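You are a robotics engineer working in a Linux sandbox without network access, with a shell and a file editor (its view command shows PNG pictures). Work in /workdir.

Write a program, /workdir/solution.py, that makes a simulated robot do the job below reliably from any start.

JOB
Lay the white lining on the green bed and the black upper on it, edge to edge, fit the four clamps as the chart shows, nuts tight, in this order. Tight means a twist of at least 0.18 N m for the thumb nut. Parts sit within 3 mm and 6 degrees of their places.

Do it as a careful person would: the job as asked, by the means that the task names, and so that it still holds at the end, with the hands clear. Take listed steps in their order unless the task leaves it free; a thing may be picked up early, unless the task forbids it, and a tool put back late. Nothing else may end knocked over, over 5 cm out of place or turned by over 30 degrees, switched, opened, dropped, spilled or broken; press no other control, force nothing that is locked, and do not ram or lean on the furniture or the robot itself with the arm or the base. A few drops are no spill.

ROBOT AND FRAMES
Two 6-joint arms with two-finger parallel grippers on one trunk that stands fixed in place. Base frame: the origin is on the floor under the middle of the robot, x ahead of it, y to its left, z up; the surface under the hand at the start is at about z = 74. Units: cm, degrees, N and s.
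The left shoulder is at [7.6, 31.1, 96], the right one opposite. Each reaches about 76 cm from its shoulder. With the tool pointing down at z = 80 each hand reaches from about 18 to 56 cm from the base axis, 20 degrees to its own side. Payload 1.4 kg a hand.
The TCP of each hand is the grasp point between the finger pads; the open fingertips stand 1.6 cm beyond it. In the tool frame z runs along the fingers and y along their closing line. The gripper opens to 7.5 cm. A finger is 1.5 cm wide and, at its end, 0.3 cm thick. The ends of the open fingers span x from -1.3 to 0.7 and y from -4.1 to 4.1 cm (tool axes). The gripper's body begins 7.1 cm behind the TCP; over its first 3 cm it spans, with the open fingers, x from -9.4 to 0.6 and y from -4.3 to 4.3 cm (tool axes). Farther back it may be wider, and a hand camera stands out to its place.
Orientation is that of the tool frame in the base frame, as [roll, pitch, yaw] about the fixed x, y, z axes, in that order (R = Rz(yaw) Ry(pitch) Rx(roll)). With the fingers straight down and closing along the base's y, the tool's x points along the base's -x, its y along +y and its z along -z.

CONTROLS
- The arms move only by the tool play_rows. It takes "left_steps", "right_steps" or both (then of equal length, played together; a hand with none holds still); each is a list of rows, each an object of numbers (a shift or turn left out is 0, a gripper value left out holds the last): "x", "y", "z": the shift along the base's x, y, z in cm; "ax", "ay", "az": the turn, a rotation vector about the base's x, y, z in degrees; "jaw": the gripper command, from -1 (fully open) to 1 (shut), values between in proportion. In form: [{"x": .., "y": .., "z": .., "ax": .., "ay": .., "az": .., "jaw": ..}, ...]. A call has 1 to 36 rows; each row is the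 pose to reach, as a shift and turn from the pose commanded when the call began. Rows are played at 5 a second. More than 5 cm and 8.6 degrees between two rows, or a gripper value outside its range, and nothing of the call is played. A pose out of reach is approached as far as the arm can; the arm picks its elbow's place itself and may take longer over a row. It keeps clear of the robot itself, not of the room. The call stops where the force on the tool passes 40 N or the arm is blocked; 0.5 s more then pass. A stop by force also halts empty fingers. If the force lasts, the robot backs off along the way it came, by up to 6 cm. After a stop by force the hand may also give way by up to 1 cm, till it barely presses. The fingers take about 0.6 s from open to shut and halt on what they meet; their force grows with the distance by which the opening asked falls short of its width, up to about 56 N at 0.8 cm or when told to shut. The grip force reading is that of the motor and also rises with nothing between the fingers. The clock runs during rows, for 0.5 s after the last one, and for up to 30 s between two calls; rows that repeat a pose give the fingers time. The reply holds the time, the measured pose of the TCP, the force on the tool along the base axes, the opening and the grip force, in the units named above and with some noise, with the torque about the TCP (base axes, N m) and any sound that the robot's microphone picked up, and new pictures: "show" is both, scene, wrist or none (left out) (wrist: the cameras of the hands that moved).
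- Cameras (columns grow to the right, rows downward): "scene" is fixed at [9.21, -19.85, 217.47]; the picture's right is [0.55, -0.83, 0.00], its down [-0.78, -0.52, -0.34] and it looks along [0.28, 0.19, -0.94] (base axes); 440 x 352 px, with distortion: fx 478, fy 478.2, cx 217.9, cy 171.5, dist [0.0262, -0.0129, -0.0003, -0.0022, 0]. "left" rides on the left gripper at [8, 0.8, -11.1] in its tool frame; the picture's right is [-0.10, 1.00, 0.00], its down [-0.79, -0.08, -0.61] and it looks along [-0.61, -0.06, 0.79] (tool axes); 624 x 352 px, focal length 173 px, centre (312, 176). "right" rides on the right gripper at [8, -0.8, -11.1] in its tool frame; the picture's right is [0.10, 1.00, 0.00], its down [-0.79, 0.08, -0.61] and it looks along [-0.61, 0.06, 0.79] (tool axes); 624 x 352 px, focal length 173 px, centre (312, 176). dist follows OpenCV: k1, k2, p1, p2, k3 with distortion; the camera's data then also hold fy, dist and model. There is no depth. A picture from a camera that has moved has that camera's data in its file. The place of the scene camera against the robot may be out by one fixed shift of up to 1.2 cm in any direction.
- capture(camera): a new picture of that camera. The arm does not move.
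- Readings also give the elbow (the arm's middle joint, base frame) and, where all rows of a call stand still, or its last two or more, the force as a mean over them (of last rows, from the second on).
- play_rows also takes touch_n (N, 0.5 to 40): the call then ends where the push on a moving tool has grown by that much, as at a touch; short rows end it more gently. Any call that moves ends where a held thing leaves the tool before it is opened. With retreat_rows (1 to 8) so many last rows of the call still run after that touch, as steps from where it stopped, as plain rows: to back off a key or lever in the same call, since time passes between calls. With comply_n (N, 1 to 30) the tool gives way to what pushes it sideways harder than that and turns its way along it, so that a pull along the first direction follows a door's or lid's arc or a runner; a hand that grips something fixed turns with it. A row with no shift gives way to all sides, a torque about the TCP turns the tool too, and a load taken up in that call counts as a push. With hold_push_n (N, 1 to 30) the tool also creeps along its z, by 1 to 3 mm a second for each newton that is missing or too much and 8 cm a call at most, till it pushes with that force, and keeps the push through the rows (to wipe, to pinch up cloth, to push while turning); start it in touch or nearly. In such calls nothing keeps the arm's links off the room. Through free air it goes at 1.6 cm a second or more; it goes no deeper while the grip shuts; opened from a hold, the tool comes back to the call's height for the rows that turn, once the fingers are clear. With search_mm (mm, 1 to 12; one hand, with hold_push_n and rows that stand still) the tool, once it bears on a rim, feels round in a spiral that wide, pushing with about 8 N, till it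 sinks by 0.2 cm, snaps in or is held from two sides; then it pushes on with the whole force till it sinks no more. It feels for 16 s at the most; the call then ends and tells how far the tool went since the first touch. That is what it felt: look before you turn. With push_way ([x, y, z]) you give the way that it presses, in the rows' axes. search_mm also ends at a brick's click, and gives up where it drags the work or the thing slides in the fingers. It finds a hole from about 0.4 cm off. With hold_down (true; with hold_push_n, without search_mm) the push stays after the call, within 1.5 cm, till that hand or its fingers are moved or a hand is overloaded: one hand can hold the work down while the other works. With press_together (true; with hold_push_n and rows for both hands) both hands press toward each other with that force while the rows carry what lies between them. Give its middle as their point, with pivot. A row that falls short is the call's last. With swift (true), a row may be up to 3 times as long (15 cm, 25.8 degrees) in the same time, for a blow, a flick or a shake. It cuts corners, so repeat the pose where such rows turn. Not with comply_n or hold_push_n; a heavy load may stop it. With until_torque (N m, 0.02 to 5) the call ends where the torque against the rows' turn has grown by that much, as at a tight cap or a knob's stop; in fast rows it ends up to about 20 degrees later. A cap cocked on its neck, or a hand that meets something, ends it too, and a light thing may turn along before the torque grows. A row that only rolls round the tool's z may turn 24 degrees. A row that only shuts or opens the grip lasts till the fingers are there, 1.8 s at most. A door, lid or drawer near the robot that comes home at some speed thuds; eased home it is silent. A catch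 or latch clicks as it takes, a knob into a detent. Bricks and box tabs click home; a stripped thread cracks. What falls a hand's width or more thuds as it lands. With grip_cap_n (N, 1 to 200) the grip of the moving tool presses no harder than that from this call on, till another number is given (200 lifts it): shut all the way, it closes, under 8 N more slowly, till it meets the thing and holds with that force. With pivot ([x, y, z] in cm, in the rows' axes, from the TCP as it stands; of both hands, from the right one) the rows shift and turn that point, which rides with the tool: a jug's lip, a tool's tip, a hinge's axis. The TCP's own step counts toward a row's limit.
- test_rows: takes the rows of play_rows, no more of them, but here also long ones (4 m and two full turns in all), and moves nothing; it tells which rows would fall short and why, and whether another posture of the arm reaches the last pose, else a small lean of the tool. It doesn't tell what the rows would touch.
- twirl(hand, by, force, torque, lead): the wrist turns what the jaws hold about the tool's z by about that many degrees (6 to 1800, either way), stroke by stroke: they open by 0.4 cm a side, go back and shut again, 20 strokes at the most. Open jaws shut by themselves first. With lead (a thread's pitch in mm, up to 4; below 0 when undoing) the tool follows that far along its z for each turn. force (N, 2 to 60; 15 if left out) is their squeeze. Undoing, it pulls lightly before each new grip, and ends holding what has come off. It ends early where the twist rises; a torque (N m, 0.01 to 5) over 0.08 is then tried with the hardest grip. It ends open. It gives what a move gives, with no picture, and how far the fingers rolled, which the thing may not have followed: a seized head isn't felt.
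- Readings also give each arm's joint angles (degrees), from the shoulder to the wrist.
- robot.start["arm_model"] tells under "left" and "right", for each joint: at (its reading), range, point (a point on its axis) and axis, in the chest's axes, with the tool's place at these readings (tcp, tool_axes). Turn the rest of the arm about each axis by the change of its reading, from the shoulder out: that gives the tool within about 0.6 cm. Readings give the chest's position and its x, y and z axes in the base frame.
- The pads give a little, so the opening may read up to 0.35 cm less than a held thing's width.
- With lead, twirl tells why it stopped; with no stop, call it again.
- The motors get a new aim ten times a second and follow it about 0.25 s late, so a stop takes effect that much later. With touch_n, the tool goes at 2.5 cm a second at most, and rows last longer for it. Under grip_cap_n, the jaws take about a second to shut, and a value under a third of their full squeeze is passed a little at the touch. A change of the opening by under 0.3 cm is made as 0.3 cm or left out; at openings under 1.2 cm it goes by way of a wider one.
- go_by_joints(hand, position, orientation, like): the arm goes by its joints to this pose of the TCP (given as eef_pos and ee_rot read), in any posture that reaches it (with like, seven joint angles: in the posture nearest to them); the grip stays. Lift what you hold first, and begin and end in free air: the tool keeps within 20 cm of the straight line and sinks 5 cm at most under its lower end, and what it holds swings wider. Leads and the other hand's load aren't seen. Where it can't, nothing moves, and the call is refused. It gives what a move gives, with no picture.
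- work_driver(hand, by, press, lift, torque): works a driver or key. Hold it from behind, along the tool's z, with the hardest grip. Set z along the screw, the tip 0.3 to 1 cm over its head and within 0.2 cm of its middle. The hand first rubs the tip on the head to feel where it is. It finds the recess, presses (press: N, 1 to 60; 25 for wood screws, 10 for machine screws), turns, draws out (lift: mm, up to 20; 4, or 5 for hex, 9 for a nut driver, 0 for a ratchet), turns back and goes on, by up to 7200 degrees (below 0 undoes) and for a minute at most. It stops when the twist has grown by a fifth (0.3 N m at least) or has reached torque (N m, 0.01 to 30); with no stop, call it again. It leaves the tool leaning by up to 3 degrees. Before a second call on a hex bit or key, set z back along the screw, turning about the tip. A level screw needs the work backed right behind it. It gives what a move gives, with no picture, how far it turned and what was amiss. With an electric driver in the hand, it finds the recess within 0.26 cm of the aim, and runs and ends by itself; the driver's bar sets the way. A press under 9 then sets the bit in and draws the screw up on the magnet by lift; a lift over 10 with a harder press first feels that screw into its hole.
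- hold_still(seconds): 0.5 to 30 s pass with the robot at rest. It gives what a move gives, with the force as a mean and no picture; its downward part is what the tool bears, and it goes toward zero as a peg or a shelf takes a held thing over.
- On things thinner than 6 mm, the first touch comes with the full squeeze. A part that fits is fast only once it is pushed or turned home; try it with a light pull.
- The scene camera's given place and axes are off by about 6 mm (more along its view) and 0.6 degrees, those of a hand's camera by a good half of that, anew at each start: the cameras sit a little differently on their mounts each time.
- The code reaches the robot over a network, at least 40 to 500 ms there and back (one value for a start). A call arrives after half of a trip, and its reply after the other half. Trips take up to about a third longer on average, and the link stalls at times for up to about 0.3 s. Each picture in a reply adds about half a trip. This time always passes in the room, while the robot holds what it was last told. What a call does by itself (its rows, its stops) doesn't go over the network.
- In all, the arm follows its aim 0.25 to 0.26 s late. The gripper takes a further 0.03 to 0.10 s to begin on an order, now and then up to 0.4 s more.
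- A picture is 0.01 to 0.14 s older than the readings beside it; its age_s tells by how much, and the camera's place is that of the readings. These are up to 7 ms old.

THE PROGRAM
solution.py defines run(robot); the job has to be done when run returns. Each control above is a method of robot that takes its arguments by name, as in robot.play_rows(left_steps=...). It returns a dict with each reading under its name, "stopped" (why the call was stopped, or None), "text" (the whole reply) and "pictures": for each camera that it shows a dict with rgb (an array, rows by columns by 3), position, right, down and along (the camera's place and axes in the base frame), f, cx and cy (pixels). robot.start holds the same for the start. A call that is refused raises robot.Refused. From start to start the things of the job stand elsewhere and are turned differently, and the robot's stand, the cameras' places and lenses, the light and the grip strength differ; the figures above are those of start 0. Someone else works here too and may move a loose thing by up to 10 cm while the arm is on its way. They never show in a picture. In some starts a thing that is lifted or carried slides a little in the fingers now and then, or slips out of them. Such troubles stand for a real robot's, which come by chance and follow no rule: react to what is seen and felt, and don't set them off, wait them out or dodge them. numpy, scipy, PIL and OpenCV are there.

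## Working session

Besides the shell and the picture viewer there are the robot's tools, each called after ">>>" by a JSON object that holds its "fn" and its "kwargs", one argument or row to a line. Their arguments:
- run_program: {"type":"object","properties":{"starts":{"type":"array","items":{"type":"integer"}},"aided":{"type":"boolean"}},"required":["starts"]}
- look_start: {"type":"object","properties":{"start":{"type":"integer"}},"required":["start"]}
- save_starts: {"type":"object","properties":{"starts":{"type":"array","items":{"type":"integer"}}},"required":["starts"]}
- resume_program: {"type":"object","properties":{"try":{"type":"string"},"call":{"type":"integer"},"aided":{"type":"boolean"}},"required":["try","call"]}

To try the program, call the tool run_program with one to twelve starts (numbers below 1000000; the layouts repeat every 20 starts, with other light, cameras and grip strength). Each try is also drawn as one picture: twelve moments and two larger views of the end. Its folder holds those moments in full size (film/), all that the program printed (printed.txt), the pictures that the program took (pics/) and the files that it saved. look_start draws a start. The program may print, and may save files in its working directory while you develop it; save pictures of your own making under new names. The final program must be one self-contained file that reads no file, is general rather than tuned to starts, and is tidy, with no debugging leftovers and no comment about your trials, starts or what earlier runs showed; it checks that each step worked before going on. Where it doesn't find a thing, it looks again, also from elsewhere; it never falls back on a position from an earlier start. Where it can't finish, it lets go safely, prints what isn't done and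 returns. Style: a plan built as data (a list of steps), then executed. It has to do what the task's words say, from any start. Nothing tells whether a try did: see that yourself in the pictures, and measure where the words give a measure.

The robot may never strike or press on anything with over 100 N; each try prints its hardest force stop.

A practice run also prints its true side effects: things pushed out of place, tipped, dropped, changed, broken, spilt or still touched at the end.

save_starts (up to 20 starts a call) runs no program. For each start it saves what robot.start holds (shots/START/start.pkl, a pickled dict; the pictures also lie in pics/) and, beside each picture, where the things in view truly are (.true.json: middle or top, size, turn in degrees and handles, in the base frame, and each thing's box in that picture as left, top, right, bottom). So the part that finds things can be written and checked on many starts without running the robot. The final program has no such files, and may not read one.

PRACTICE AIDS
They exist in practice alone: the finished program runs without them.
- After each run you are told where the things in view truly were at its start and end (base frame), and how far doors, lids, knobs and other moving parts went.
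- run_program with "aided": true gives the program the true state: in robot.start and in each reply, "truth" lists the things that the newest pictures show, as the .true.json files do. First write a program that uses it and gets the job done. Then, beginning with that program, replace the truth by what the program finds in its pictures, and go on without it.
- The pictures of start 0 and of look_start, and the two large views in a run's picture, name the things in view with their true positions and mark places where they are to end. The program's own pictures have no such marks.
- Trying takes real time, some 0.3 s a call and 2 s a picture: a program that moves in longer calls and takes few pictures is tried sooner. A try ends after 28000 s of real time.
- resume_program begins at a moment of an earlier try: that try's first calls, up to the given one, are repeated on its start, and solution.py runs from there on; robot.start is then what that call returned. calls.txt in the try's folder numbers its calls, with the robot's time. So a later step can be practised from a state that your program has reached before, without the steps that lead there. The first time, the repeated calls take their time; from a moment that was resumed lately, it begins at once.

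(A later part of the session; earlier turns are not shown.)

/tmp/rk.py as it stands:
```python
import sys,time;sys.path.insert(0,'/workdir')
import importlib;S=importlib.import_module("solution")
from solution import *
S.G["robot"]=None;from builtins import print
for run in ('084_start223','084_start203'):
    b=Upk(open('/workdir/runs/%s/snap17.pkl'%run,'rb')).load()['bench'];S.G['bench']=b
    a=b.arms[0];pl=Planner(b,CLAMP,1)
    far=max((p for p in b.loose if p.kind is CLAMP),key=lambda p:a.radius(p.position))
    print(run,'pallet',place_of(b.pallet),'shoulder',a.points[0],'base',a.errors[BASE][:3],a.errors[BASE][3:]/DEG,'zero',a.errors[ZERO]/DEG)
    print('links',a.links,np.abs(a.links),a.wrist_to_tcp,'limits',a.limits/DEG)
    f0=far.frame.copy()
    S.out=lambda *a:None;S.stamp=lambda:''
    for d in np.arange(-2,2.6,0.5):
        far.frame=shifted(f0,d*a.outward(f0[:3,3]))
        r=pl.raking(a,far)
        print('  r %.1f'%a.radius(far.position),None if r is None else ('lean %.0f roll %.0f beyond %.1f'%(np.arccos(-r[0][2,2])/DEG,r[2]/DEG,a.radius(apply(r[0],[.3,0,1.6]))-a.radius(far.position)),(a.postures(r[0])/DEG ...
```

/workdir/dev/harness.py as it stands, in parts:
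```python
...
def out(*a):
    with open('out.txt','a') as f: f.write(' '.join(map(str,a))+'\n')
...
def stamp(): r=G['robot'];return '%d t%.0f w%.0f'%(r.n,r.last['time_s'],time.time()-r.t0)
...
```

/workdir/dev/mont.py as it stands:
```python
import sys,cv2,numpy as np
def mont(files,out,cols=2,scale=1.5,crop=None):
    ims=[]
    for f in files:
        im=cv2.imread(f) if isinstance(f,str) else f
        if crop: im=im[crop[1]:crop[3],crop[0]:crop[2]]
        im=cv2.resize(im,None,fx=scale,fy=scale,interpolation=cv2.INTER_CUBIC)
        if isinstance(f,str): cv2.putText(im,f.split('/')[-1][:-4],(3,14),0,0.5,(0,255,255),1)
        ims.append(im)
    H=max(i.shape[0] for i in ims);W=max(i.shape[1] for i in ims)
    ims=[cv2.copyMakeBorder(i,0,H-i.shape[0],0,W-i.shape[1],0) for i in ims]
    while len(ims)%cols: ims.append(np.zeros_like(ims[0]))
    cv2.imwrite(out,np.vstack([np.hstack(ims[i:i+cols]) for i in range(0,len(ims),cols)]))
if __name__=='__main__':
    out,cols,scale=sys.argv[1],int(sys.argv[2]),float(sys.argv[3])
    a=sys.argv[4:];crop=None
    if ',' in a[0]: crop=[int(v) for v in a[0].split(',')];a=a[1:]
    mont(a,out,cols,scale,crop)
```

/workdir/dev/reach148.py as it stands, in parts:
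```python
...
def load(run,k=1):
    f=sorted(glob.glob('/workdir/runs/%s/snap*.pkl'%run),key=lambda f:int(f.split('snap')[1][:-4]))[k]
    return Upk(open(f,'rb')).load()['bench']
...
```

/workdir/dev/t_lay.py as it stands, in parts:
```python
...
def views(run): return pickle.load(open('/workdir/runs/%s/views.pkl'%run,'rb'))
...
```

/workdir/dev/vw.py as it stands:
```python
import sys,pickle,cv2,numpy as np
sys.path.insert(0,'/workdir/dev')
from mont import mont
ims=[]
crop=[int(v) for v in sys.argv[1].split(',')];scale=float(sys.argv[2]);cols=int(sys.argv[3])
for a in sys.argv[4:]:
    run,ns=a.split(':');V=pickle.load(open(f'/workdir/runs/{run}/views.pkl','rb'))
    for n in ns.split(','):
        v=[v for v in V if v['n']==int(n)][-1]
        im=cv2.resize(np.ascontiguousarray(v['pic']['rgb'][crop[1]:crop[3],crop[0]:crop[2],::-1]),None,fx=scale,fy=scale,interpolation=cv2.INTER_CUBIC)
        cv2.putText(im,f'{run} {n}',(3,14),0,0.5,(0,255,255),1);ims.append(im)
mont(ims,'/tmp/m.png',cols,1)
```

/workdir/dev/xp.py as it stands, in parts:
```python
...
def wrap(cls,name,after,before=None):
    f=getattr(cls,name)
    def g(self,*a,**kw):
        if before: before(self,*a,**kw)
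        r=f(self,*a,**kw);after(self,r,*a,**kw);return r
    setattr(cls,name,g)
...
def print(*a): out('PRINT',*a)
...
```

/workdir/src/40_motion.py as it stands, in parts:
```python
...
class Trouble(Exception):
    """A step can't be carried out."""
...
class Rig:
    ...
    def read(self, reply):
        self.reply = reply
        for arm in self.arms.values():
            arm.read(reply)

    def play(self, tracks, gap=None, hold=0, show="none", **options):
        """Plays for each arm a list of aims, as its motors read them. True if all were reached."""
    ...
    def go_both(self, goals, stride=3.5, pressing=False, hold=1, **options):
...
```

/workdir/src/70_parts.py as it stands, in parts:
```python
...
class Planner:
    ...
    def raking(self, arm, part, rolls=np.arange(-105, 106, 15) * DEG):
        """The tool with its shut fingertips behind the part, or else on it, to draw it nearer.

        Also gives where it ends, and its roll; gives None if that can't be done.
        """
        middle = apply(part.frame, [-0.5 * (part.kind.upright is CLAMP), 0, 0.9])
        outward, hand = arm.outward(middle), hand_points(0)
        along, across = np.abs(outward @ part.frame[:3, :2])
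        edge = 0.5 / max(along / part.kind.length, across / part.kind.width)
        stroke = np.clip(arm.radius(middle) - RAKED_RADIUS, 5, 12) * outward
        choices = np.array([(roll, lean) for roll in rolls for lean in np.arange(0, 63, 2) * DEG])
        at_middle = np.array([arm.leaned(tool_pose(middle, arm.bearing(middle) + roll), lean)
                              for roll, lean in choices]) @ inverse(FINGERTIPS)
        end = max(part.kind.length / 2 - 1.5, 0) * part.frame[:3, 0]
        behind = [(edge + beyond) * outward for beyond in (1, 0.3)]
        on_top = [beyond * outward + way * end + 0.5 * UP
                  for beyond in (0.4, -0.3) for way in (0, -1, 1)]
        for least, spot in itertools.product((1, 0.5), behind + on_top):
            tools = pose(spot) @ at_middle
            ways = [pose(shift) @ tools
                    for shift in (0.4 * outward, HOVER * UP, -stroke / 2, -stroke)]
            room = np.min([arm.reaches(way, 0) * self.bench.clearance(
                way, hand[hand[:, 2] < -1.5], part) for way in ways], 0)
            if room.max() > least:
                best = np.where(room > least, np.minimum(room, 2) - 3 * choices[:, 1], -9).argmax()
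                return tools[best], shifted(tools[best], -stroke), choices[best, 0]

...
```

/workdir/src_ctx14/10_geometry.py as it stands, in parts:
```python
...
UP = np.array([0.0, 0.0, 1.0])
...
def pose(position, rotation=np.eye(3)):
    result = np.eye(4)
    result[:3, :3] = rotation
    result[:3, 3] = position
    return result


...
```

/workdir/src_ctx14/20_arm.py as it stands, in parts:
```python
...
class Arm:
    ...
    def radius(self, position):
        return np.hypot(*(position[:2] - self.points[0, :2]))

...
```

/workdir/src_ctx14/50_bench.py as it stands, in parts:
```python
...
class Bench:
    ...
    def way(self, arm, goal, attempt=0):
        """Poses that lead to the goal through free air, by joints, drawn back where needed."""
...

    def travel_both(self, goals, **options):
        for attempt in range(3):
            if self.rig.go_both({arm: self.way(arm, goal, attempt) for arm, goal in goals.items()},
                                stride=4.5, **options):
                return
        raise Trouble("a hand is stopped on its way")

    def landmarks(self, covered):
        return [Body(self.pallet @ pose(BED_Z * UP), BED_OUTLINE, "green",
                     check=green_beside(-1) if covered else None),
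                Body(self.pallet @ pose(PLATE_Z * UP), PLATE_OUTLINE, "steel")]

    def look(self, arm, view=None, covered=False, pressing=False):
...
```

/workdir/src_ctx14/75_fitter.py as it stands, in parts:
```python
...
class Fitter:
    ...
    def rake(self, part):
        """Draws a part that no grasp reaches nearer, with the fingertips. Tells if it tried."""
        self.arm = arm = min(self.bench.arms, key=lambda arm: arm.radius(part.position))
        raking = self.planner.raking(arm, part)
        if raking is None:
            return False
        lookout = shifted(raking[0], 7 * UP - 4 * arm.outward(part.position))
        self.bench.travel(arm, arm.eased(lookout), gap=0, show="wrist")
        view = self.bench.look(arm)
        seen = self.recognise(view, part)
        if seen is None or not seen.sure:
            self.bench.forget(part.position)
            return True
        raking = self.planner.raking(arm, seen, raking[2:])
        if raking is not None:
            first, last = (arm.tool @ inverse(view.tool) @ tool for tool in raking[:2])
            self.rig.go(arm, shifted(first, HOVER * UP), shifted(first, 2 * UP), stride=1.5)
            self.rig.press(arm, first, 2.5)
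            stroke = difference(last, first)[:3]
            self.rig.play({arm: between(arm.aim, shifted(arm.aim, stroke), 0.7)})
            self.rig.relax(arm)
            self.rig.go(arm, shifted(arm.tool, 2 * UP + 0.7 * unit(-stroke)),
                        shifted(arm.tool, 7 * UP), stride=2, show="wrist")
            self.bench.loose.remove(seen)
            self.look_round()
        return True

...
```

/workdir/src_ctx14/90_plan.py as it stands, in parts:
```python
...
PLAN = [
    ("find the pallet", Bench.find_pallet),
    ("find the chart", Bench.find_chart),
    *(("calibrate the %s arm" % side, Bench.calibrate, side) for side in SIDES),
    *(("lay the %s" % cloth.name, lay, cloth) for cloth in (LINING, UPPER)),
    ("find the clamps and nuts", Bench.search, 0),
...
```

```bash
cd /workdir && for d in runs/085_start223 runs/085_start203 runs/085_start23; do echo $d; sed -n '/SNAP 16/,$p' $d/out.txt | cut -c1-200 | head -19; done; python3 - <<'E'
import pickle,sys
sys.path.insert(0,'/workdir')
for v in pickle.load(open('runs/085_start223/views.pkl','rb')):
    if v['n']>=17: print(v['n'],v['side'],[(t['centre'],t['yaw']) for t in v['truth'] if t['name']=='chart' or ('clamp' in t['name'] and t['centre'][0]>60)])
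E
python3 dev/vw.py 100,0,524,300 1 3 085_start223:19,24,28 085_start203:19,24,33
```

```text
runs/085_start223
SNAP 16 t57 w65 {'step': 3}
17 t61 w70 look l [ 0.24 24.94 97.11] yaw -1.9 tilt [24.37 -0.83] F [-3.9  1.1 -1. ] M [-0.01  0.05 -0.07] gap 7.5 0.1 | cam moved [-0.    0.09  0.01] [-0.   0.1  0.2] used
17 t61 w70 look r [ -1.15 -24.87  97.07] yaw -1.8 tilt [24.21 -0.83] F [2.7 2.1 0.9] M [-0.08  0.03 -0.09] gap 7.5 0.2 | cam moved [-0.02 -0.01 -0.07] [ 0.   0.1 -0. ] used
17 t61 w70 FAR [(array([76.02, 35.55, 74.  ]), 'm0.97 h0.23 r70.2')] chart [63.28  5.7   0.1 ]
SNAP 17 t61 w70 {'step': 4}
17 t61 w70 raking lean 52 roll 45 beyond -0.1
19 t69 w78 look l [29.19 36.36 83.21] yaw 34.4 tilt [44.82  2.27] F [-9.2 -1.9  1.5] M [0.03 0.03 0.04] gap 0.0 38.9 | cam moved [0. 0. 0.] [0. 0. 0.] UNUSED
19 t69 w78 recognise ('match 0.96 holes 0.60', 0, array([75.42, 35.23, 73.99]), 'radius 69.6') known [76.02 35.55 74.  ] 0
19 t69 w78 raking lean 50 roll 45 beyond -0.1
24 t82 w93 look l [22.11 35.16 82.74] yaw 33.7 tilt [45.5   2.52] F [ 4.6  0.7 -2.7] M [ 0.07 -0.1   0.  ] gap 0.0 38.7 | cam moved [0. 0. 0.] [0. 0. 0.] UNUSED
24 t82 w93 RAKE True [34.63 35.15] true [([74.7, 34.2, 75.1], -91.0), ([61.3, 34.6, 74.8], -92.0)]
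25 t85 w97 look l [ 0.3  31.66 97.37] yaw 13.2 tilt [23.56  5.09] F [5.  0.4 0.6] M [-0.07 -0.07 -0.03] gap 7.5 0.0 | cam moved [0.04 0.04 0.  ] [-0.  -0.1  0.2] used
25 t85 w97 look r [ -1.66 -32.02  97.  ] yaw -16.8 tilt [23.01 -6.68] F [-4.7 -1.7 -1.6] M [0.06 0.01 0.09] gap 7.5 0.0 | cam moved [-0.01  0.06 -0.01] [0.1 0.  0.1] used
26 t88 w100 look l [ -5.6   19.96 100.12] yaw -31.4 tilt [ 8.57 -5.24] F [ 0.4  0.8 -0.4] M [ 0.08 -0.04  0.1 ] gap 7.5 0.0 | cam moved [-0.03  0.01  0.02] [ 0. -0.  0.] used
26 t88 w100 look r [ -6.97 -18.33  99.99] yaw 27.9 tilt [8.81 4.65] F [-3.7 -1.7 -2.6] M [-0.02 -0.09 -0.04] gap 7.5 0.1 | cam moved [-0.01  0.02  0.03] [ 0.1 -0.1  0. ] used
26 t88 w100 FAR [(array([73.58, 35.23, 74.  ]), 'm0.92 h-0.10 r67.8'), (array([93.76,  5.71, 74.  ]), 'm0.64 h0.00 r91.0')] chart [63.28  5.7   0.1 ]
SNAP 26 t88 w100 {'step': 4}
26 t88 w101 raking lean 46 roll 45 beyond 0.5
28 t96 w108 look l [27.56 34.55 83.47] yaw 37.0 tilt [40.88  1.63] F [-8.8 -0.9  0.6] M [ 0.07  0.07 -0.01] gap 0.0 38.3 | cam moved [0. 0. 0.] [0. 0. 0.] UNUSED
runs/085_start203
SNAP 16 t56 w70 {'step': 3}
17 t59 w74 look l [ 0.22 24.99 97.14] yaw -1.7 tilt [24.01 -0.78] F [-2.3  0.1 -0.3] M [-0.05  0.06 -0.05] gap 7.5 0.1 | cam moved [-0.04  0.02  0.01] [-0.   0.1  0. ] used
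17 t59 w74 look r [ -1.14 -24.97  97.12] yaw -1.4 tilt [24.22 -0.55] F [4.5 1.8 2.9] M [-0.08  0.06 -0.07] gap 7.5 0.1 | cam moved [-0.04  0.01 -0.04] [0.  0.1 0. ] used
17 t59 w74 FAR [(array([75.16, 34.96, 74.  ]), 'm1.00 h0.38 r69.4')] chart [63.34  4.73  0.13]
SNAP 17 t59 w74 {'step': 4}
17 t59 w75 raking lean 50 roll 45 beyond 0.0
19 t65 w81 look l [28.53 35.8  83.58] yaw 34.7 tilt [43.88  2.04] F [ 1.  -0.3  2. ] M [0.1  0.09 0.04] gap 0.0 33.3 | cam moved [0. 0. 0.] [0. 0. 0.] UNUSED
19 t65 w81 recognise ('match 0.80 holes 0.67', 0, array([75.33, 34.6 , 73.99]), 'radius 69.5') known [75.16 34.96 74.  ] 0
19 t65 w81 raking lean 50 roll 45 beyond -0.1
24 t78 w95 look l [21.55 34.6  82.46] yaw 33.8 tilt [45.07  2.02] F [ 4.1  0.1 -2.3] M [-0.04 -0.06  0.02] gap 0.0 33.2 | cam moved [0. 0. 0.] [0. 0. 0.] UNUSED
24 t78 w95 RAKE True [33.58 34.92] true [([76.6, 34.4, 74.8], -83.0), ([61.1, 34.6, 74.8], -92.0)]
25 t81 w98 look l [ 0.51 32.1  97.14] yaw 13.9 tilt [23.66  5.4 ] F [ 2.3  0.5 -0.6] M [-0.06 -0.05  0.02] gap 7.5 0.0 | cam moved [-0.02 -0.01 -0.01] [-0.  0.  0.] used
25 t81 w98 look r [ -1.34 -31.91  96.97] yaw -16.5 tilt [23.11 -6.55] F [-4.9 -0.9 -2.1] M [0.08 0.08 0.06] gap 7.5 0.1 | cam moved [-0.03  0.05 -0.  ] [0.  0.  0.1] used
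26 t84 w101 look l [ -5.92  20.15 100.17] yaw -31.2 tilt [ 8.63 -5.24] F [-4.7  1.8 -3. ] M [ 0.04 -0.07  0.07] gap 7.5 0.0 | cam moved [-0.05  0.    0.03] [ 0.  -0.1  0. ] used
26 t84 w101 look r [ -6.84 -18.21  99.96] yaw 28.2 tilt [8.77 4.38] F [-4.5 -2.3 -2.8] M [-0.05 -0.09 -0.06] gap 7.5 0.1 | cam moved [-0.01  0.04  0.02] [ 0.1 -0.   0. ] used
26 t84 w101 FAR [(array([75.28, 34.83, 74.  ]), 'm0.99 h0.28 r69.5'), (array([89.31,  8.39, 74.  ]), 'm0.63 h0.00 r86.1')] chart [63.34  4.73  0.13]
SNAP 26 t84 w101 {'step': 4}
26 t84 w102 raking lean 52 roll 45 beyond 0.4
28 t92 w108 look l [28.91 35.73 83.45] yaw 33.7 tilt [45.15  1.86] F [-7.6 -1.   1. ] M [ 0.08  0.05 -0.01] gap 0.0 36.0 | cam moved [0. 0. 0.] [0. 0. 0.] UNUSED
runs/085_start23
SNAP 16 t53 w64 {'step': 3}
17 t56 w68 look l [ 0.06 25.   97.08] yaw -1.6 tilt [23.81 -0.86] F [-5.   2.  -1.4] M [-0.05  0.08 -0.07] gap 7.49 0.0 | cam moved [-0.05  0.05 -0.01] [-0.   0.1  0.1] used
17 t56 w68 look r [ -1.07 -24.86  97.17] yaw -1.5 tilt [24.42 -0.88] F [-1.8  0.5 -1.5] M [ 0.01 -0.06 -0.04] gap 7.49 0.1 | cam moved [-0.02 -0.04 -0.05] [ 0.   0.1 -0.1] used
17 t56 w68 FAR [(array([76.12, 35.29, 74.  ]), 'm0.97 h0.41 r70.3')] chart [63.29  5.53  0.1 ]
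SNAP 17 t56 w68 {'step': 4}
17 t56 w69 raking lean 52 roll 45 beyond -0.2
19 t64 w76 look l [29.11 36.12 83.11] yaw 34.2 tilt [44.84  2.03] F [-14.3  -3.3   2.1] M [0.09 0.04 0.02] gap 0.0 34.7 | cam moved [0. 0. 0.] [0. 0. 0.] UNUSED
19 t64 w76 recognise ('match 1.00 holes 0.51', 0, array([75.53, 34.95, 73.99]), 'radius 69.7') known [76.12 35.29 74.  ] 0
19 t64 w76 raking lean 50 roll 45 beyond -0.1
24 t77 w93 look l [23.05 35.16 84.23] yaw 31.8 tilt [47.2   2.24] F [ 5.2  1.2 -2.3] M [ 0.03 -0.08  0.  ] gap 0.0 34.5 | cam moved [0. 0. 0.] [0. 0. 0.] UNUSED
24 t77 w93 RAKE True [34.61 35.11] true [([66.6, 33.8, 74.8], -41.0), ([62.6, 34.7, 74.8], -90.0)]
END 24 t77 w93
17 left [([76.4, 34.3, 74.8], -61.0), ([62.8, 34.7, 74.8], -92.0), ([73.5, 6.0, 87.3], -85.0)]
17 right [([76.4, 34.3, 74.8], -61.0), ([62.8, 34.7, 74.8], -92.0), ([73.5, 6.0, 87.3], -85.0)]
19 left [([76.4, 34.3, 74.8], -61.0), ([62.8, 34.7, 74.8], -92.0), ([73.5, 6.0, 87.3], -85.0)]
24 left [([74.7, 34.2, 75.1], -91.0), ([61.3, 34.6, 74.8], -92.0), ([73.5, 6.0, 87.3], -85.0)]
25 left [([74.7, 34.2, 75.1], -91.0), ([61.3, 34.6, 74.8], -92.0)]
25 right [([74.7, 34.2, 75.1], -91.0), ([61.3, 34.6, 74.8], -92.0)]
26 left [([74.7, 34.2, 75.1], -91.0), ([61.3, 34.6, 74.8], -92.0), ([73.5, 6.0, 87.3], -85.0)]
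26 right [([74.7, 34.2, 75.1], -91.0), ([61.3, 34.6, 74.8], -92.0), ([73.5, 6.0, 87.3], -85.0)]
28 left [([74.7, 34.2, 75.1], -91.0), ([61.3, 34.6, 74.8], -92.0), ([73.5, 6.0, 87.3], -85.0)]
29 left [([74.7, 34.2, 75.1], -91.0), ([61.3, 34.6, 74.8], -92.0), ([72.8, 4.4, 87.3], -82.0)]
29 right [([74.7, 34.2, 75.1], -91.0), ([61.3, 34.6, 74.8], -92.0), ([72.8, 4.4, 87.3], -82.0)]
30 left [([74.7, 34.2, 75.1], -91.0), ([61.3, 34.6, 74.8], -92.0)]
30 right [([74.7, 34.2, 75.1], -91.0), ([61.3, 34.6, 74.8], -92.0)]
31 left [([74.7, 34.2, 75.1], -91.0), ([61.3, 34.6, 74.8], -92.0), ([72.8, 4.4, 87.3], -82.0)]
31 right [([74.7, 34.2, 75.1], -91.0), ([61.3, 34.6, 74.8], -92.0), ([72.8, 4.4, 87.3], -82.0)]
32 left [([74.7, 34.2, 75.1], -91.0), ([61.3, 34.6, 74.8], -92.0)]
32 right [([74.7, 34.2, 75.1], -91.0), ([61.3, 34.6, 74.8], -92.0)]
34 left [([74.7, 34.2, 75.1], -91.0), ([61.3, 34.6, 74.8], -92.0), ([72.8, 4.4, 87.3], -82.0)]
```

View /workdir/runs/085_start223/film.png

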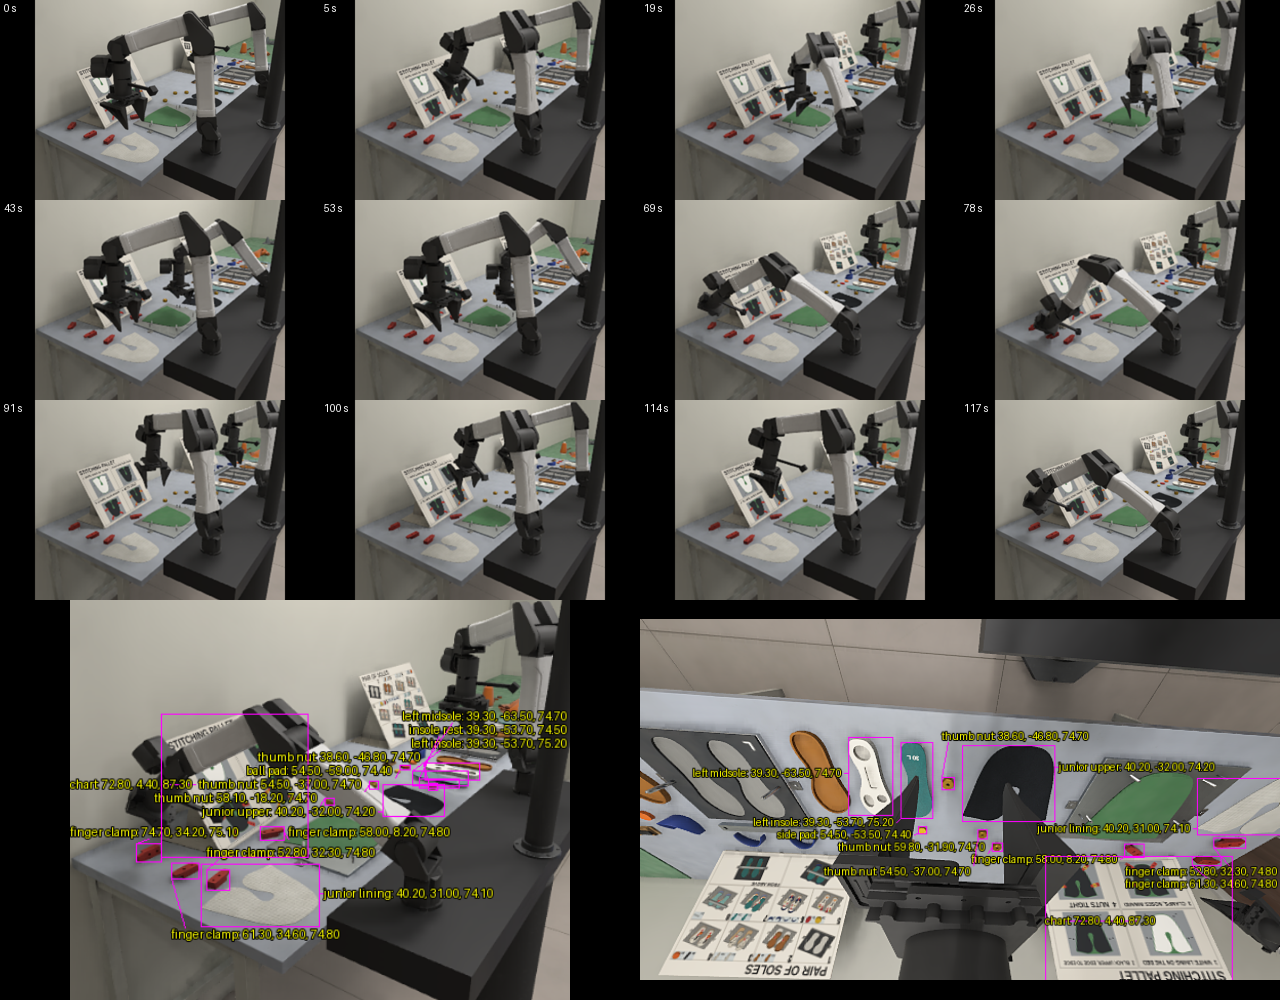

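```bash
cd /workdir && grep -n "travel(\|travel_both(" -A1 src/*.py | grep -o "gap=[A-Za-z_.0-9]*\|show=[^,)]*\|\*\*options" | sort | uniq -c; python3 - <<'E'
def sub(p,a,b):
    s=open(p).read();assert s.count(a)==1,(p,a);open(p,'w').write(s.replace(a,b))
sub('src/70_parts.py','''        behind = [(edge + beyond) * outward for beyond in (1, 0.3)]
        on_top = [beyond * outward + way * end + 0.5 * UP
                  for beyond in (0.4, -0.3) for way in (0, -1, 1)]
        for least, spot in itertools.product((1, 0.5), behind + on_top):
            tools = pose(spot) @ at_middle
''','''        for beyond, least, side in itertools.product(
                (edge + 1, edge + 0.3, edge - 0.3, 0.2), (1, 0.7), (0, -1, 1)):
            tools = pose(beyond * outward + side * end + 0.5 * (beyond < edge) * UP) @ at_middle
''')
sub('src/75_fitter.py','''            self.bench.loose.remove(seen)
''','''            self.bench.loose.remove(seen)
            self.bench.may_have_fallen.add(self.kind)
''')
sub('src/50_bench.py','''    def travel_both(self, goals, **options):
        for attempt in range(3):
            if self.rig.go_both({arm: self.way(arm, goal, attempt) for arm, goal in goals.items()},
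                                stride=4.5, **options):
                return
        raise Trouble("a hand is stopped on its way")
''','''    def travel_both(self, goals, **options):
        """Takes the hands to their goals. Fingers that are to open do so only once there."""
        opens = any(options.get("gap", 0) > arm.gap + 0.5 for arm in goals)
        for attempt in range(3):
            if self.rig.go_both({arm: self.way(arm, goal, attempt) for arm, goal in goals.items()},
                                stride=4.5, **({} if opens else options)):
                break
        else:
            raise Trouble("a hand is stopped on its way")
        if opens:
            self.rig.play({arm: [arm.aim] for arm in goals}, hold=1, **options)
''')
E
cat > dev/x36.py <<'E'
WALL=900
wrap(Fitter,'recognise',lambda s,r,v,k:out(stamp(),'recognise',None if r is None else ('match %.2f holes %.2f'%(r.match,r.holes),r.kind.roll,r.position,'radius %.1f'%s.arm.radius(r.position)),'known',k.position,k.kind.roll))
def experiment(b,st):
    for name,action,*a in PLAN[:4]+PLAN[6:11]:
        action(b,*a);out('DONE',stamp(),name)
E
python3 build.py 99 dev/harness.py dev/xc.py dev/xp.py dev/xk.py dev/x36.py; time python3 /tmp/rk.py | grep -v "^ \[\|links"; rm -f out.txt
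```

```text
      4 **options
      1 gap=0
      4 gap=FULL_GAP
      1 gap=PINCH_GAP
      1 gap=gap
      1 gap=self.grasp.gap
      7 show="wrist"
084_start223 pallet [42.47 -0.63  0.03] shoulder [ 6.02 30.01 91.91] base [-0.4  -1.64 -0.42] [-0.07 -0.9   0.78] zero [-0.2   0.41 -0.07  1.61  2.45 -1.14]
  r 68.5 ('lean 52 roll 45 beyond 1.7', array([-10.,  84.,  31.,  11.,  83.,  42.]))
  r 69.0 ('lean 54 roll 45 beyond 1.7', array([-10.,  85.,  33.,   8.,  83.,  42.]))
  r 69.5 ('lean 54 roll 45 beyond 1.1', array([-10.,  83.,  34.,   8.,  83.,  42.]))
  r 70.0 ('lean 54 roll 45 beyond 0.5', array([-10.,  82.,  36.,   7.,  83.,  42.]))
  r 70.5 None
  r 71.0 None
  r 71.5 None
  r 72.0 None
  r 72.5 None
  r 73.0 None
084_start203 pallet [42.48 -0.82  0.02] shoulder [ 5.98 30.   91.91] base [-0.16 -1.42 -0.51] [-0.09 -0.88  0.32] zero [-0.08  0.51 -0.33  1.79  2.45 -0.85]
  r 67.6 ('lean 50 roll 45 beyond 1.8', array([-9., 81., 37., 11., 83., 42.]))
  r 68.1 ('lean 52 roll 45 beyond 1.8', array([-9., 81., 38.,  8., 83., 42.]))
  r 68.6 ('lean 56 roll 45 beyond 1.8', array([-9., 79., 45., -1., 83., 42.]))
  r 69.1 ('lean 54 roll 45 beyond 1.8', array([-9., 84., 34.,  7., 83., 42.]))
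  r 69.6 ('lean 56 roll 30 beyond 1.7', array([-7., 84., 34.,  5., 85., 29.]))
  r 70.1 ('lean 56 roll 45 beyond 0.5', array([-9., 80., 43.,  0., 83., 42.]))
  r 70.6 ('lean 56 roll 45 beyond 0.5', array([-9., 82., 38.,  3., 83., 42.]))
  r 71.1 ('lean 54 roll 45 beyond -0.2', array([-9., 83., 34.,  8., 83., 42.]))
  r 71.6 None
  r 72.1 None
real	0m14.969s
user	0m14.356s
sys	0m0.799s
```

```bash
cd /workdir && sed -i 's/(edge + 1, edge + 0.3, edge - 0.3, 0.2), (1, 0.7)/(edge + 1, edge + 0.3, edge - 0.3, 0.3, -0.4), (1, 0.7)/' src/70_parts.py && python3 build.py 99 dev/harness.py dev/xc.py dev/xp.py dev/xk.py dev/x36.py
```

```text
(no output)
```

>>> {"fn": "run_program", "kwargs": {
  "starts": [223,203,63,222],
  "aided": true
}}

```text
start 223: the program ran to its end; ended at 306 s after 124 calls; force stops 0; side effects: none; picture: runs/086_start223/film.png
truly, at the start (base frame, cm): junior lining middle [40.2, 31.0, 74.1], its own corners [[48.5, 20.1, 74.1], [48.5, 41.9, 74.1], [30.4, 35.8, 74.1], [30.4, 26.2, 74.1]], 100% lying open; junior upper middle [40.2, -32.0, 74.2], its own corners [[48.5, -42.9, 74.2], [48.5, -21.1, 74.2], [30.4, -27.2, 74.2], [30.4, -36.8, 74.2]], 100% lying open; finger clamp middle [58.0, 8.2, 74.8], turned 61.0 degrees; finger clamp middle [52.8, 32.3, 74.8], turned 101.0 degrees; finger clamp middle [76.4, 34.3, 74.8], turned -61.0 degrees; finger clamp middle [62.8, 34.7, 74.8], turned -92.0 degrees; thumb nut middle [38.6, -46.8, 74.7], turned -60.0 degrees; thumb nut middle [58.1, -18.2, 74.7], turned -63.0 degrees; thumb nut middle [59.8, -31.9, 74.7], turned -108.0 degrees; thumb nut middle [54.5, -37.0, 74.7], turned 166.0 degrees; left insole middle [39.3, -53.7, 75.2], turned -90.0 degrees; insole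 rest middle [39.3, -53.7, 74.5], turned -90.0 degrees; side pad middle [54.5, -53.5, 74.4], turned -90.0 degrees
truly, at the end (base frame, cm): junior lining middle [37.9, 31.0, 74.1], its own corners [[48.8, 22.8, 74.1], [42.8, 43.8, 74.1], [27.1, 32.9, 74.1], [29.9, 23.6, 74.1]], 100% lying open; junior upper middle [40.2, -32.0, 74.2], its own corners [[48.5, -42.9, 74.2], [48.5, -21.1, 74.2], [30.4, -27.2, 74.2], [30.4, -36.8, 74.2]], 100% lying open; finger clamp middle [45.7, -12.0, 75.6], turned -101.0 degrees; finger clamp middle [45.7, 11.0, 75.6], turned 101.0 degrees; finger clamp middle [33.9, -8.6, 75.6], turned -129.0 degrees; finger clamp middle [33.8, 7.5, 75.6], turned 125.0 degrees; thumb nut middle [38.6, -46.8, 74.7], turned -60.0 degrees; thumb nut middle [58.1, -18.2, 74.7], turned -63.0 degrees; thumb nut middle [59.8, -31.9, 74.7], turned -108.0 degrees; thumb nut middle [54.5, -37.0, 74.7], turned 166.0 degrees; left insole middle [39.3, -53.7, 75.2], turned -90.0 degrees; insole rest middle [39.3, -53.7, 74.5], turned -90.0 degrees; left midsole middle [39.3, -63.5, 74.7], turned -90.0 degrees; side pad middle [54.5, -53.5, 74.4], turned -90.0 degrees; ball pad middle [54.5, -59.0, 74.4], turned -90.0 degrees; left outsole middle [39.3, -74.0, 74.5], turned -90.0 degrees

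start 203: the program ran to its end; ended at 295 s after 119 calls; force stops 0; side effects: none; picture: runs/086_start203/film.png
truly, at the start (base frame, cm): junior lining middle [40.2, 31.0, 74.1], its own corners [[48.5, 20.1, 74.1], [48.5, 41.9, 74.1], [30.4, 35.8, 74.1], [30.4, 26.2, 74.1]], 100% lying open; junior upper middle [40.2, -32.0, 74.2], its own corners [[48.5, -42.9, 74.2], [48.5, -21.1, 74.2], [30.4, -27.2, 74.2], [30.4, -36.8, 74.2]], 100% lying open; finger clamp middle [58.0, 8.2, 74.8], turned 61.0 degrees; finger clamp middle [52.8, 32.3, 74.8], turned 101.0 degrees; finger clamp middle [76.4, 34.3, 74.8], turned -61.0 degrees; finger clamp middle [62.8, 34.7, 74.8], turned -92.0 degrees; thumb nut middle [38.6, -46.8, 74.7], turned -60.0 degrees; thumb nut middle [58.1, -18.2, 74.7], turned -63.0 degrees; thumb nut middle [59.8, -31.9, 74.7], turned -108.0 degrees; thumb nut middle [54.5, -37.0, 74.7], turned 166.0 degrees
truly, at the end (base frame, cm): junior lining middle [40.6, 31.6, 74.1], its own corners [[49.2, 20.9, 74.1], [48.8, 42.6, 74.1], [30.8, 36.2, 74.1], [31.0, 26.6, 74.1]], 100% lying open; junior upper middle [40.2, -32.0, 74.2], its own corners [[48.5, -42.9, 74.2], [48.5, -21.1, 74.2], [30.4, -27.2, 74.2], [30.4, -36.8, 74.2]], 100% lying open; finger clamp middle [33.8, 7.6, 75.6], turned 126.0 degrees; finger clamp middle [45.8, 11.0, 75.6], turned 101.0 degrees; finger clamp middle [33.9, -8.6, 75.6], turned -128.0 degrees; finger clamp middle [45.7, -12.0, 75.6], turned -101.0 degrees; thumb nut middle [38.6, -46.8, 74.7], turned -60.0 degrees; thumb nut middle [58.1, -18.2, 74.7], turned -63.0 degrees; thumb nut middle [59.8, -31.9, 74.7], turned -108.0 degrees; thumb nut middle [54.5, -37.0, 74.7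], turned 166.0 degrees; left insole middle [39.3, -53.7, 75.2], turned -90.0 degrees; insole rest middle [39.3, -53.7, 74.5], turned -90.0 degrees; left midsole middle [39.3, -63.5, 74.7], turned -90.0 degrees; side pad middle [54.5, -53.5, 74.4], turned -90.0 degrees; ball pad middle [54.5, -59.0, 74.4], turned -90.0 degrees; left outsole middle [39.3, -74.0, 74.5], turned -90.0 degrees

start 63: the program ran to its end; ended at 290 s after 108 calls; force stops 0; side effects: none; picture: runs/086_start63/film.png
truly, at the start (base frame, cm): junior lining middle [40.2, 31.0, 74.1], its own corners [[48.5, 20.1, 74.1], [48.5, 41.9, 74.1], [30.4, 35.8, 74.1], [30.4, 26.2, 74.1]], 100% lying open; junior upper middle [40.2, -32.0, 74.2], its own corners [[48.5, -42.9, 74.2], [48.5, -21.1, 74.2], [30.4, -27.2, 74.2], [30.4, -36.8, 74.2]], 100% lying open; finger clamp middle [58.0, 8.2, 74.8], turned 61.0 degrees; finger clamp middle [52.8, 32.4, 74.8], turned 101.0 degrees; finger clamp middle [76.4, 34.4, 74.8], turned -61.0 degrees; finger clamp middle [62.8, 34.7, 74.8], turned -92.0 degrees; thumb nut middle [38.6, -46.8, 74.7], turned -60.0 degrees; thumb nut middle [58.1, -18.2, 74.7], turned -63.0 degrees; thumb nut middle [59.8, -31.9, 74.7], turned -108.0 degrees; thumb nut middle [54.5, -37.0, 74.7], turned 166.0 degrees
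truly, at the end (base frame, cm): junior lining middle [37.9, 31.1, 74.1], its own corners [[48.7, 22.7, 74.1], [43.0, 43.9, 74.1], [27.2, 33.1, 74.1], [29.9, 23.8, 74.1]], 100% lying open; junior upper middle [40.2, -32.0, 74.2], its own corners [[48.5, -42.9, 74.2], [48.5, -21.1, 74.2], [30.4, -27.2, 74.2], [30.4, -36.8, 74.2]], 100% lying open; finger clamp middle [45.7, -12.0, 75.6], turned -101.0 degrees; finger clamp middle [45.7, 11.1, 75.6], turned 100.0 degrees; finger clamp middle [76.4, 34.4, 74.8], turned -61.0 degrees; finger clamp middle [33.8, 7.6, 75.6], turned 126.0 degrees; thumb nut middle [38.6, -46.8, 74.7], turned -60.0 degrees; thumb nut middle [58.1, -18.2, 74.7], turned -63.0 degrees; thumb nut middle [59.8, -31.9, 74.7], turned -108.0 degrees; thumb nut middle [54.5, -37.0, 74.7], turned 166.0 degrees; left insole middle [39.4, -53.6, 75.2], turned -90.0 degrees; chart middle [73.5, 6.0, 87.3], turned -85.0 degrees; left midsole middle [39.4, -63.4, 74.7], turned -90.0 degrees; side pad middle [54.5, -53.5, 74.4], turned -90.0 degrees; left outsole middle [39.4, -73.9, 74.5], turned -90.0 degrees; heel cushion middle [54.5, -65.0, 74.4], turned -90.0 degrees

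start 222: the program ran to its end; ended at 327 s after 135 calls; force stops 0; side effects: none; picture: runs/086_start222/film.png
truly, at the start (base frame, cm): junior lining middle [40.2, 21.0, 74.1], its own corners [[48.5, 10.1, 74.1], [48.5, 31.9, 74.1], [30.4, 25.8, 74.1], [30.4, 16.2, 74.1]], 100% lying open; junior upper middle [40.2, -42.0, 74.2], its own corners [[48.5, -52.9, 74.2], [48.5, -31.1, 74.2], [30.4, -37.2, 74.2], [30.4, -46.8, 74.2]], 100% lying open; finger clamp middle [59.7, -0.6, 74.8], turned -104.0 degrees; finger clamp middle [53.9, 18.8, 74.8], turned 162.0 degrees; finger clamp middle [74.8, 23.6, 74.8], turned 68.0 degrees; finger clamp middle [58.4, 11.9, 74.8], turned 11.0 degrees; thumb nut middle [69.1, -46.5, 74.7], turned 69.0 degrees; thumb nut middle [55.6, -29.4, 74.7], turned -82.0 degrees; thumb nut middle [54.4, -52.5, 74.7], turned 59.0 degrees; thumb nut middle [59.7, -22.3, 74.7], turned -123.0 degrees
truly, at the end (base frame, cm): junior lining middle [40.5, 21.7, 74.1], its own corners [[49.1, 11.0, 74.1], [48.5, 32.8, 74.1], [30.5, 26.2, 74.1], [30.8, 16.6, 74.1]], 100% lying open; junior upper middle [40.0, -41.8, 74.2], its own corners [[48.7, -52.4, 74.2], [48.0, -30.6, 74.2], [30.1, -37.2, 74.2], [30.4, -46.9, 74.2]], 100% lying open; finger clamp middle [33.9, -2.4, 75.6], turned 127.0 degrees; finger clamp middle [45.7, 1.0, 75.6], turned 100.0 degrees; finger clamp middle [33.8, -18.6, 75.6], turned -127.0 degrees; finger clamp middle [45.7, -22.0, 75.6], turned -100.0 degrees; thumb nut middle [69.1, -46.5, 74.7], turned 69.0 degrees; thumb nut middle [55.6, -29.4, 74.7], turned -82.0 degrees; thumb nut middle [54.4, -52.5, 74.7], turned 59.0 degrees; thumb nut middle [59.7, -22.3, 74.7], turned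 -123.0 degrees; chart middle [75.2, -8.7, 87.3], turned -89.0 degrees; left insole middle [39.4, -63.6, 75.2], turned -90.0 degrees
```

```bash
cd /workdir; for d in runs/086*; do echo $d; grep 'raking\|RAKE\|  ! \|PRINT\|Trouble\|Error\|END\|DONE.*clamp' $d/out.txt | cut -c1-180 | tail -16; done
```

```text
runs/086_start203
DONE 17 t59 w65 find the clamps and nuts
DONE 31 t87 w100 fit the heel left clamp
DONE 59 t158 w178 fit the heel right clamp
DONE 86 t218 w270 fit the toe left clamp
86 t218 w272 raking lean 56 roll 30 beyond 1.7
87 t225 w280 raking lean 56 roll 30 beyond 1.7
92 t239 w297 RAKE True [33.65 34.72] true [([66.1, 33.3, 74.8], -62.0)]
DONE 119 t295 w379 fit the toe right clamp
END 119 t295 w379
runs/086_start222
DONE 17 t56 w65 find the clamps and nuts
DONE 34 t88 w106 fit the heel left clamp
DONE 64 t147 w179 fit the heel right clamp
DONE 93 t215 w294 fit the toe left clamp
93 t215 w296 raking lean 60 roll -90 beyond 1.8
95 t228 w310 raking lean 56 roll -90 beyond 2.3
100 t242 w330 RAKE True [33.57 34.45] true [([64.7, 25.2, 74.8], 68.0)]
DONE 135 t326 w450 fit the toe right clamp
END 135 t326 w450
runs/086_start223
DONE 17 t60 w67 find the clamps and nuts
DONE 33 t92 w102 fit the heel left clamp
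DONE 61 t162 w177 fit the heel right clamp
DONE 89 t222 w273 fit the toe left clamp
89 t222 w275 raking lean 54 roll 45 beyond 1.0
90 t230 w285 raking lean 54 roll 45 beyond 1.0
95 t244 w302 RAKE True [33.91 34.61] true [([65.8, 33.4, 74.8], -61.0)]
DONE 124 t305 w392 fit the toe right clamp
END 124 t305 w392
runs/086_start63
DONE 17 t59 w68 find the clamps and nuts
DONE 31 t88 w101 fit the heel left clamp
DONE 59 t155 w172 fit the heel right clamp
DONE 87 t216 w266 fit the toe left clamp
87 t216 w268 raking lean 56 roll 45 beyond 1.7
88 t223 w277 RAKE True [33.86 34.95] true [([76.4, 34.4, 74.8], -61.0)]
92 t234 w294 raking lean 58 roll 45 beyond 1.7
94 t244 w303 RAKE True [33.95 34.96] true [([76.4, 34.4, 74.8], -61.0)]
99 t259 w325 raking lean 54 roll 45 beyond 1.1
101 t267 w334 RAKE True [33.86 34.61] true [([76.4, 34.4, 74.8], -61.0)]
106 t281 w353 raking lean 58 roll 45 beyond 1.7
108 t290 w362 RAKE True [33.96 35.04] true [([76.4, 34.4, 74.8], -61.0)]
    raise Trouble("no %s can be brought onto this stud" % self.kind.name)
<run_path>.Trouble: no clamp can be brought onto this stud
END 108 t290 w362
```

```bash
cd /workdir && grep 'recognise\|look l' runs/086_start63/out.txt | tail -22 | grep -B1 recognise | cut -c1-220; for s in 223 203; do grep 'recognise' runs/086_start$s/out.txt | grep "radius 69\|radius 70" | cut -c1-200; done; python3 dev/vw.py 212,30,412,180 3 2 086_start63:88,94,101,108 086_start223:90 086_start203:87
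```

```text
72 t191 w219 look l [-6.95 21.43 79.29] yaw -1.9 tilt [ 8.11 -0.3 ] F [-3.6  1.1  1.1] M [-0.02  0.08 -0.08] gap 4.5 0.0 | cam moved [-0.01 -0.02  0.04] [ 0. -0.  0.] used
72 t191 w219 recognise ('match 0.96 holes 0.72', 0, array([35.73, 20.54, 74.  ]), 'radius 31.2') known [35.75 20.46 73.99] 0
--
88 t223 w277 look l [30.31 35.82 82.7 ] yaw 31.9 tilt [47.19  2.27] F [-10.8  -2.    1.3] M [0.01 0.01 0.05] gap 0.0 37.8 | cam moved [0. 0. 0.] [0. 0. 0.] UNUSED
88 t223 w277 recognise ('match 0.00 holes 0.62', 0, array([75.36, 35.09, 73.99]), 'radius 69.5') known [75.36 35.09 73.99] 0
--
94 t244 w303 look l [30.29 35.89 82.59] yaw 30.5 tilt [48.34  2.22] F [-5.7 -1.   2.5] M [0.05 0.09 0.07] gap 0.0 38.8 | cam moved [0. 0. 0.] [0. 0. 0.] UNUSED
94 t244 w303 recognise ('match 0.61 holes 0.51', 0, array([75.13, 34.83, 73.99]), 'radius 69.3') known [75.45 35.09 74.  ] 0
--
101 t267 w333 look l [29.57 35.56 82.55] yaw 32.9 tilt [46.01  1.83] F [-8.1 -2.2  1.4] M [0.08 0.08 0.  ] gap 0.0 39.1 | cam moved [0. 0. 0.] [0. 0. 0.] UNUSED
101 t267 w334 recognise ('match 0.69 holes 0.54', 0, array([75.08, 34.84, 73.99]), 'radius 69.3') known [75.37 34.74 74.  ] 0
--
108 t290 w362 look l [30.36 35.93 82.57] yaw 30.4 tilt [48.43  2.04] F [-15.2  -2.6   2.7] M [0.11 0.   0.05] gap 0.0 38.4 | cam moved [0. 0. 0.] [0. 0. 0.] UNUSED
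108 t290 w362 recognise None known [75.46 35.18 74.  ] 0
90 t230 w285 recognise ('match 0.92 holes 0.54', 0, array([75.15, 35.23, 73.99]), 'radius 69.3') known [75.34 34.98 74.  ] 0
87 t225 w280 recognise ('match 0.70 holes 0.55', 0, array([75.22, 34.48, 73.99]), 'radius 69.4') known [75.36 34.63 74.  ] 0
```

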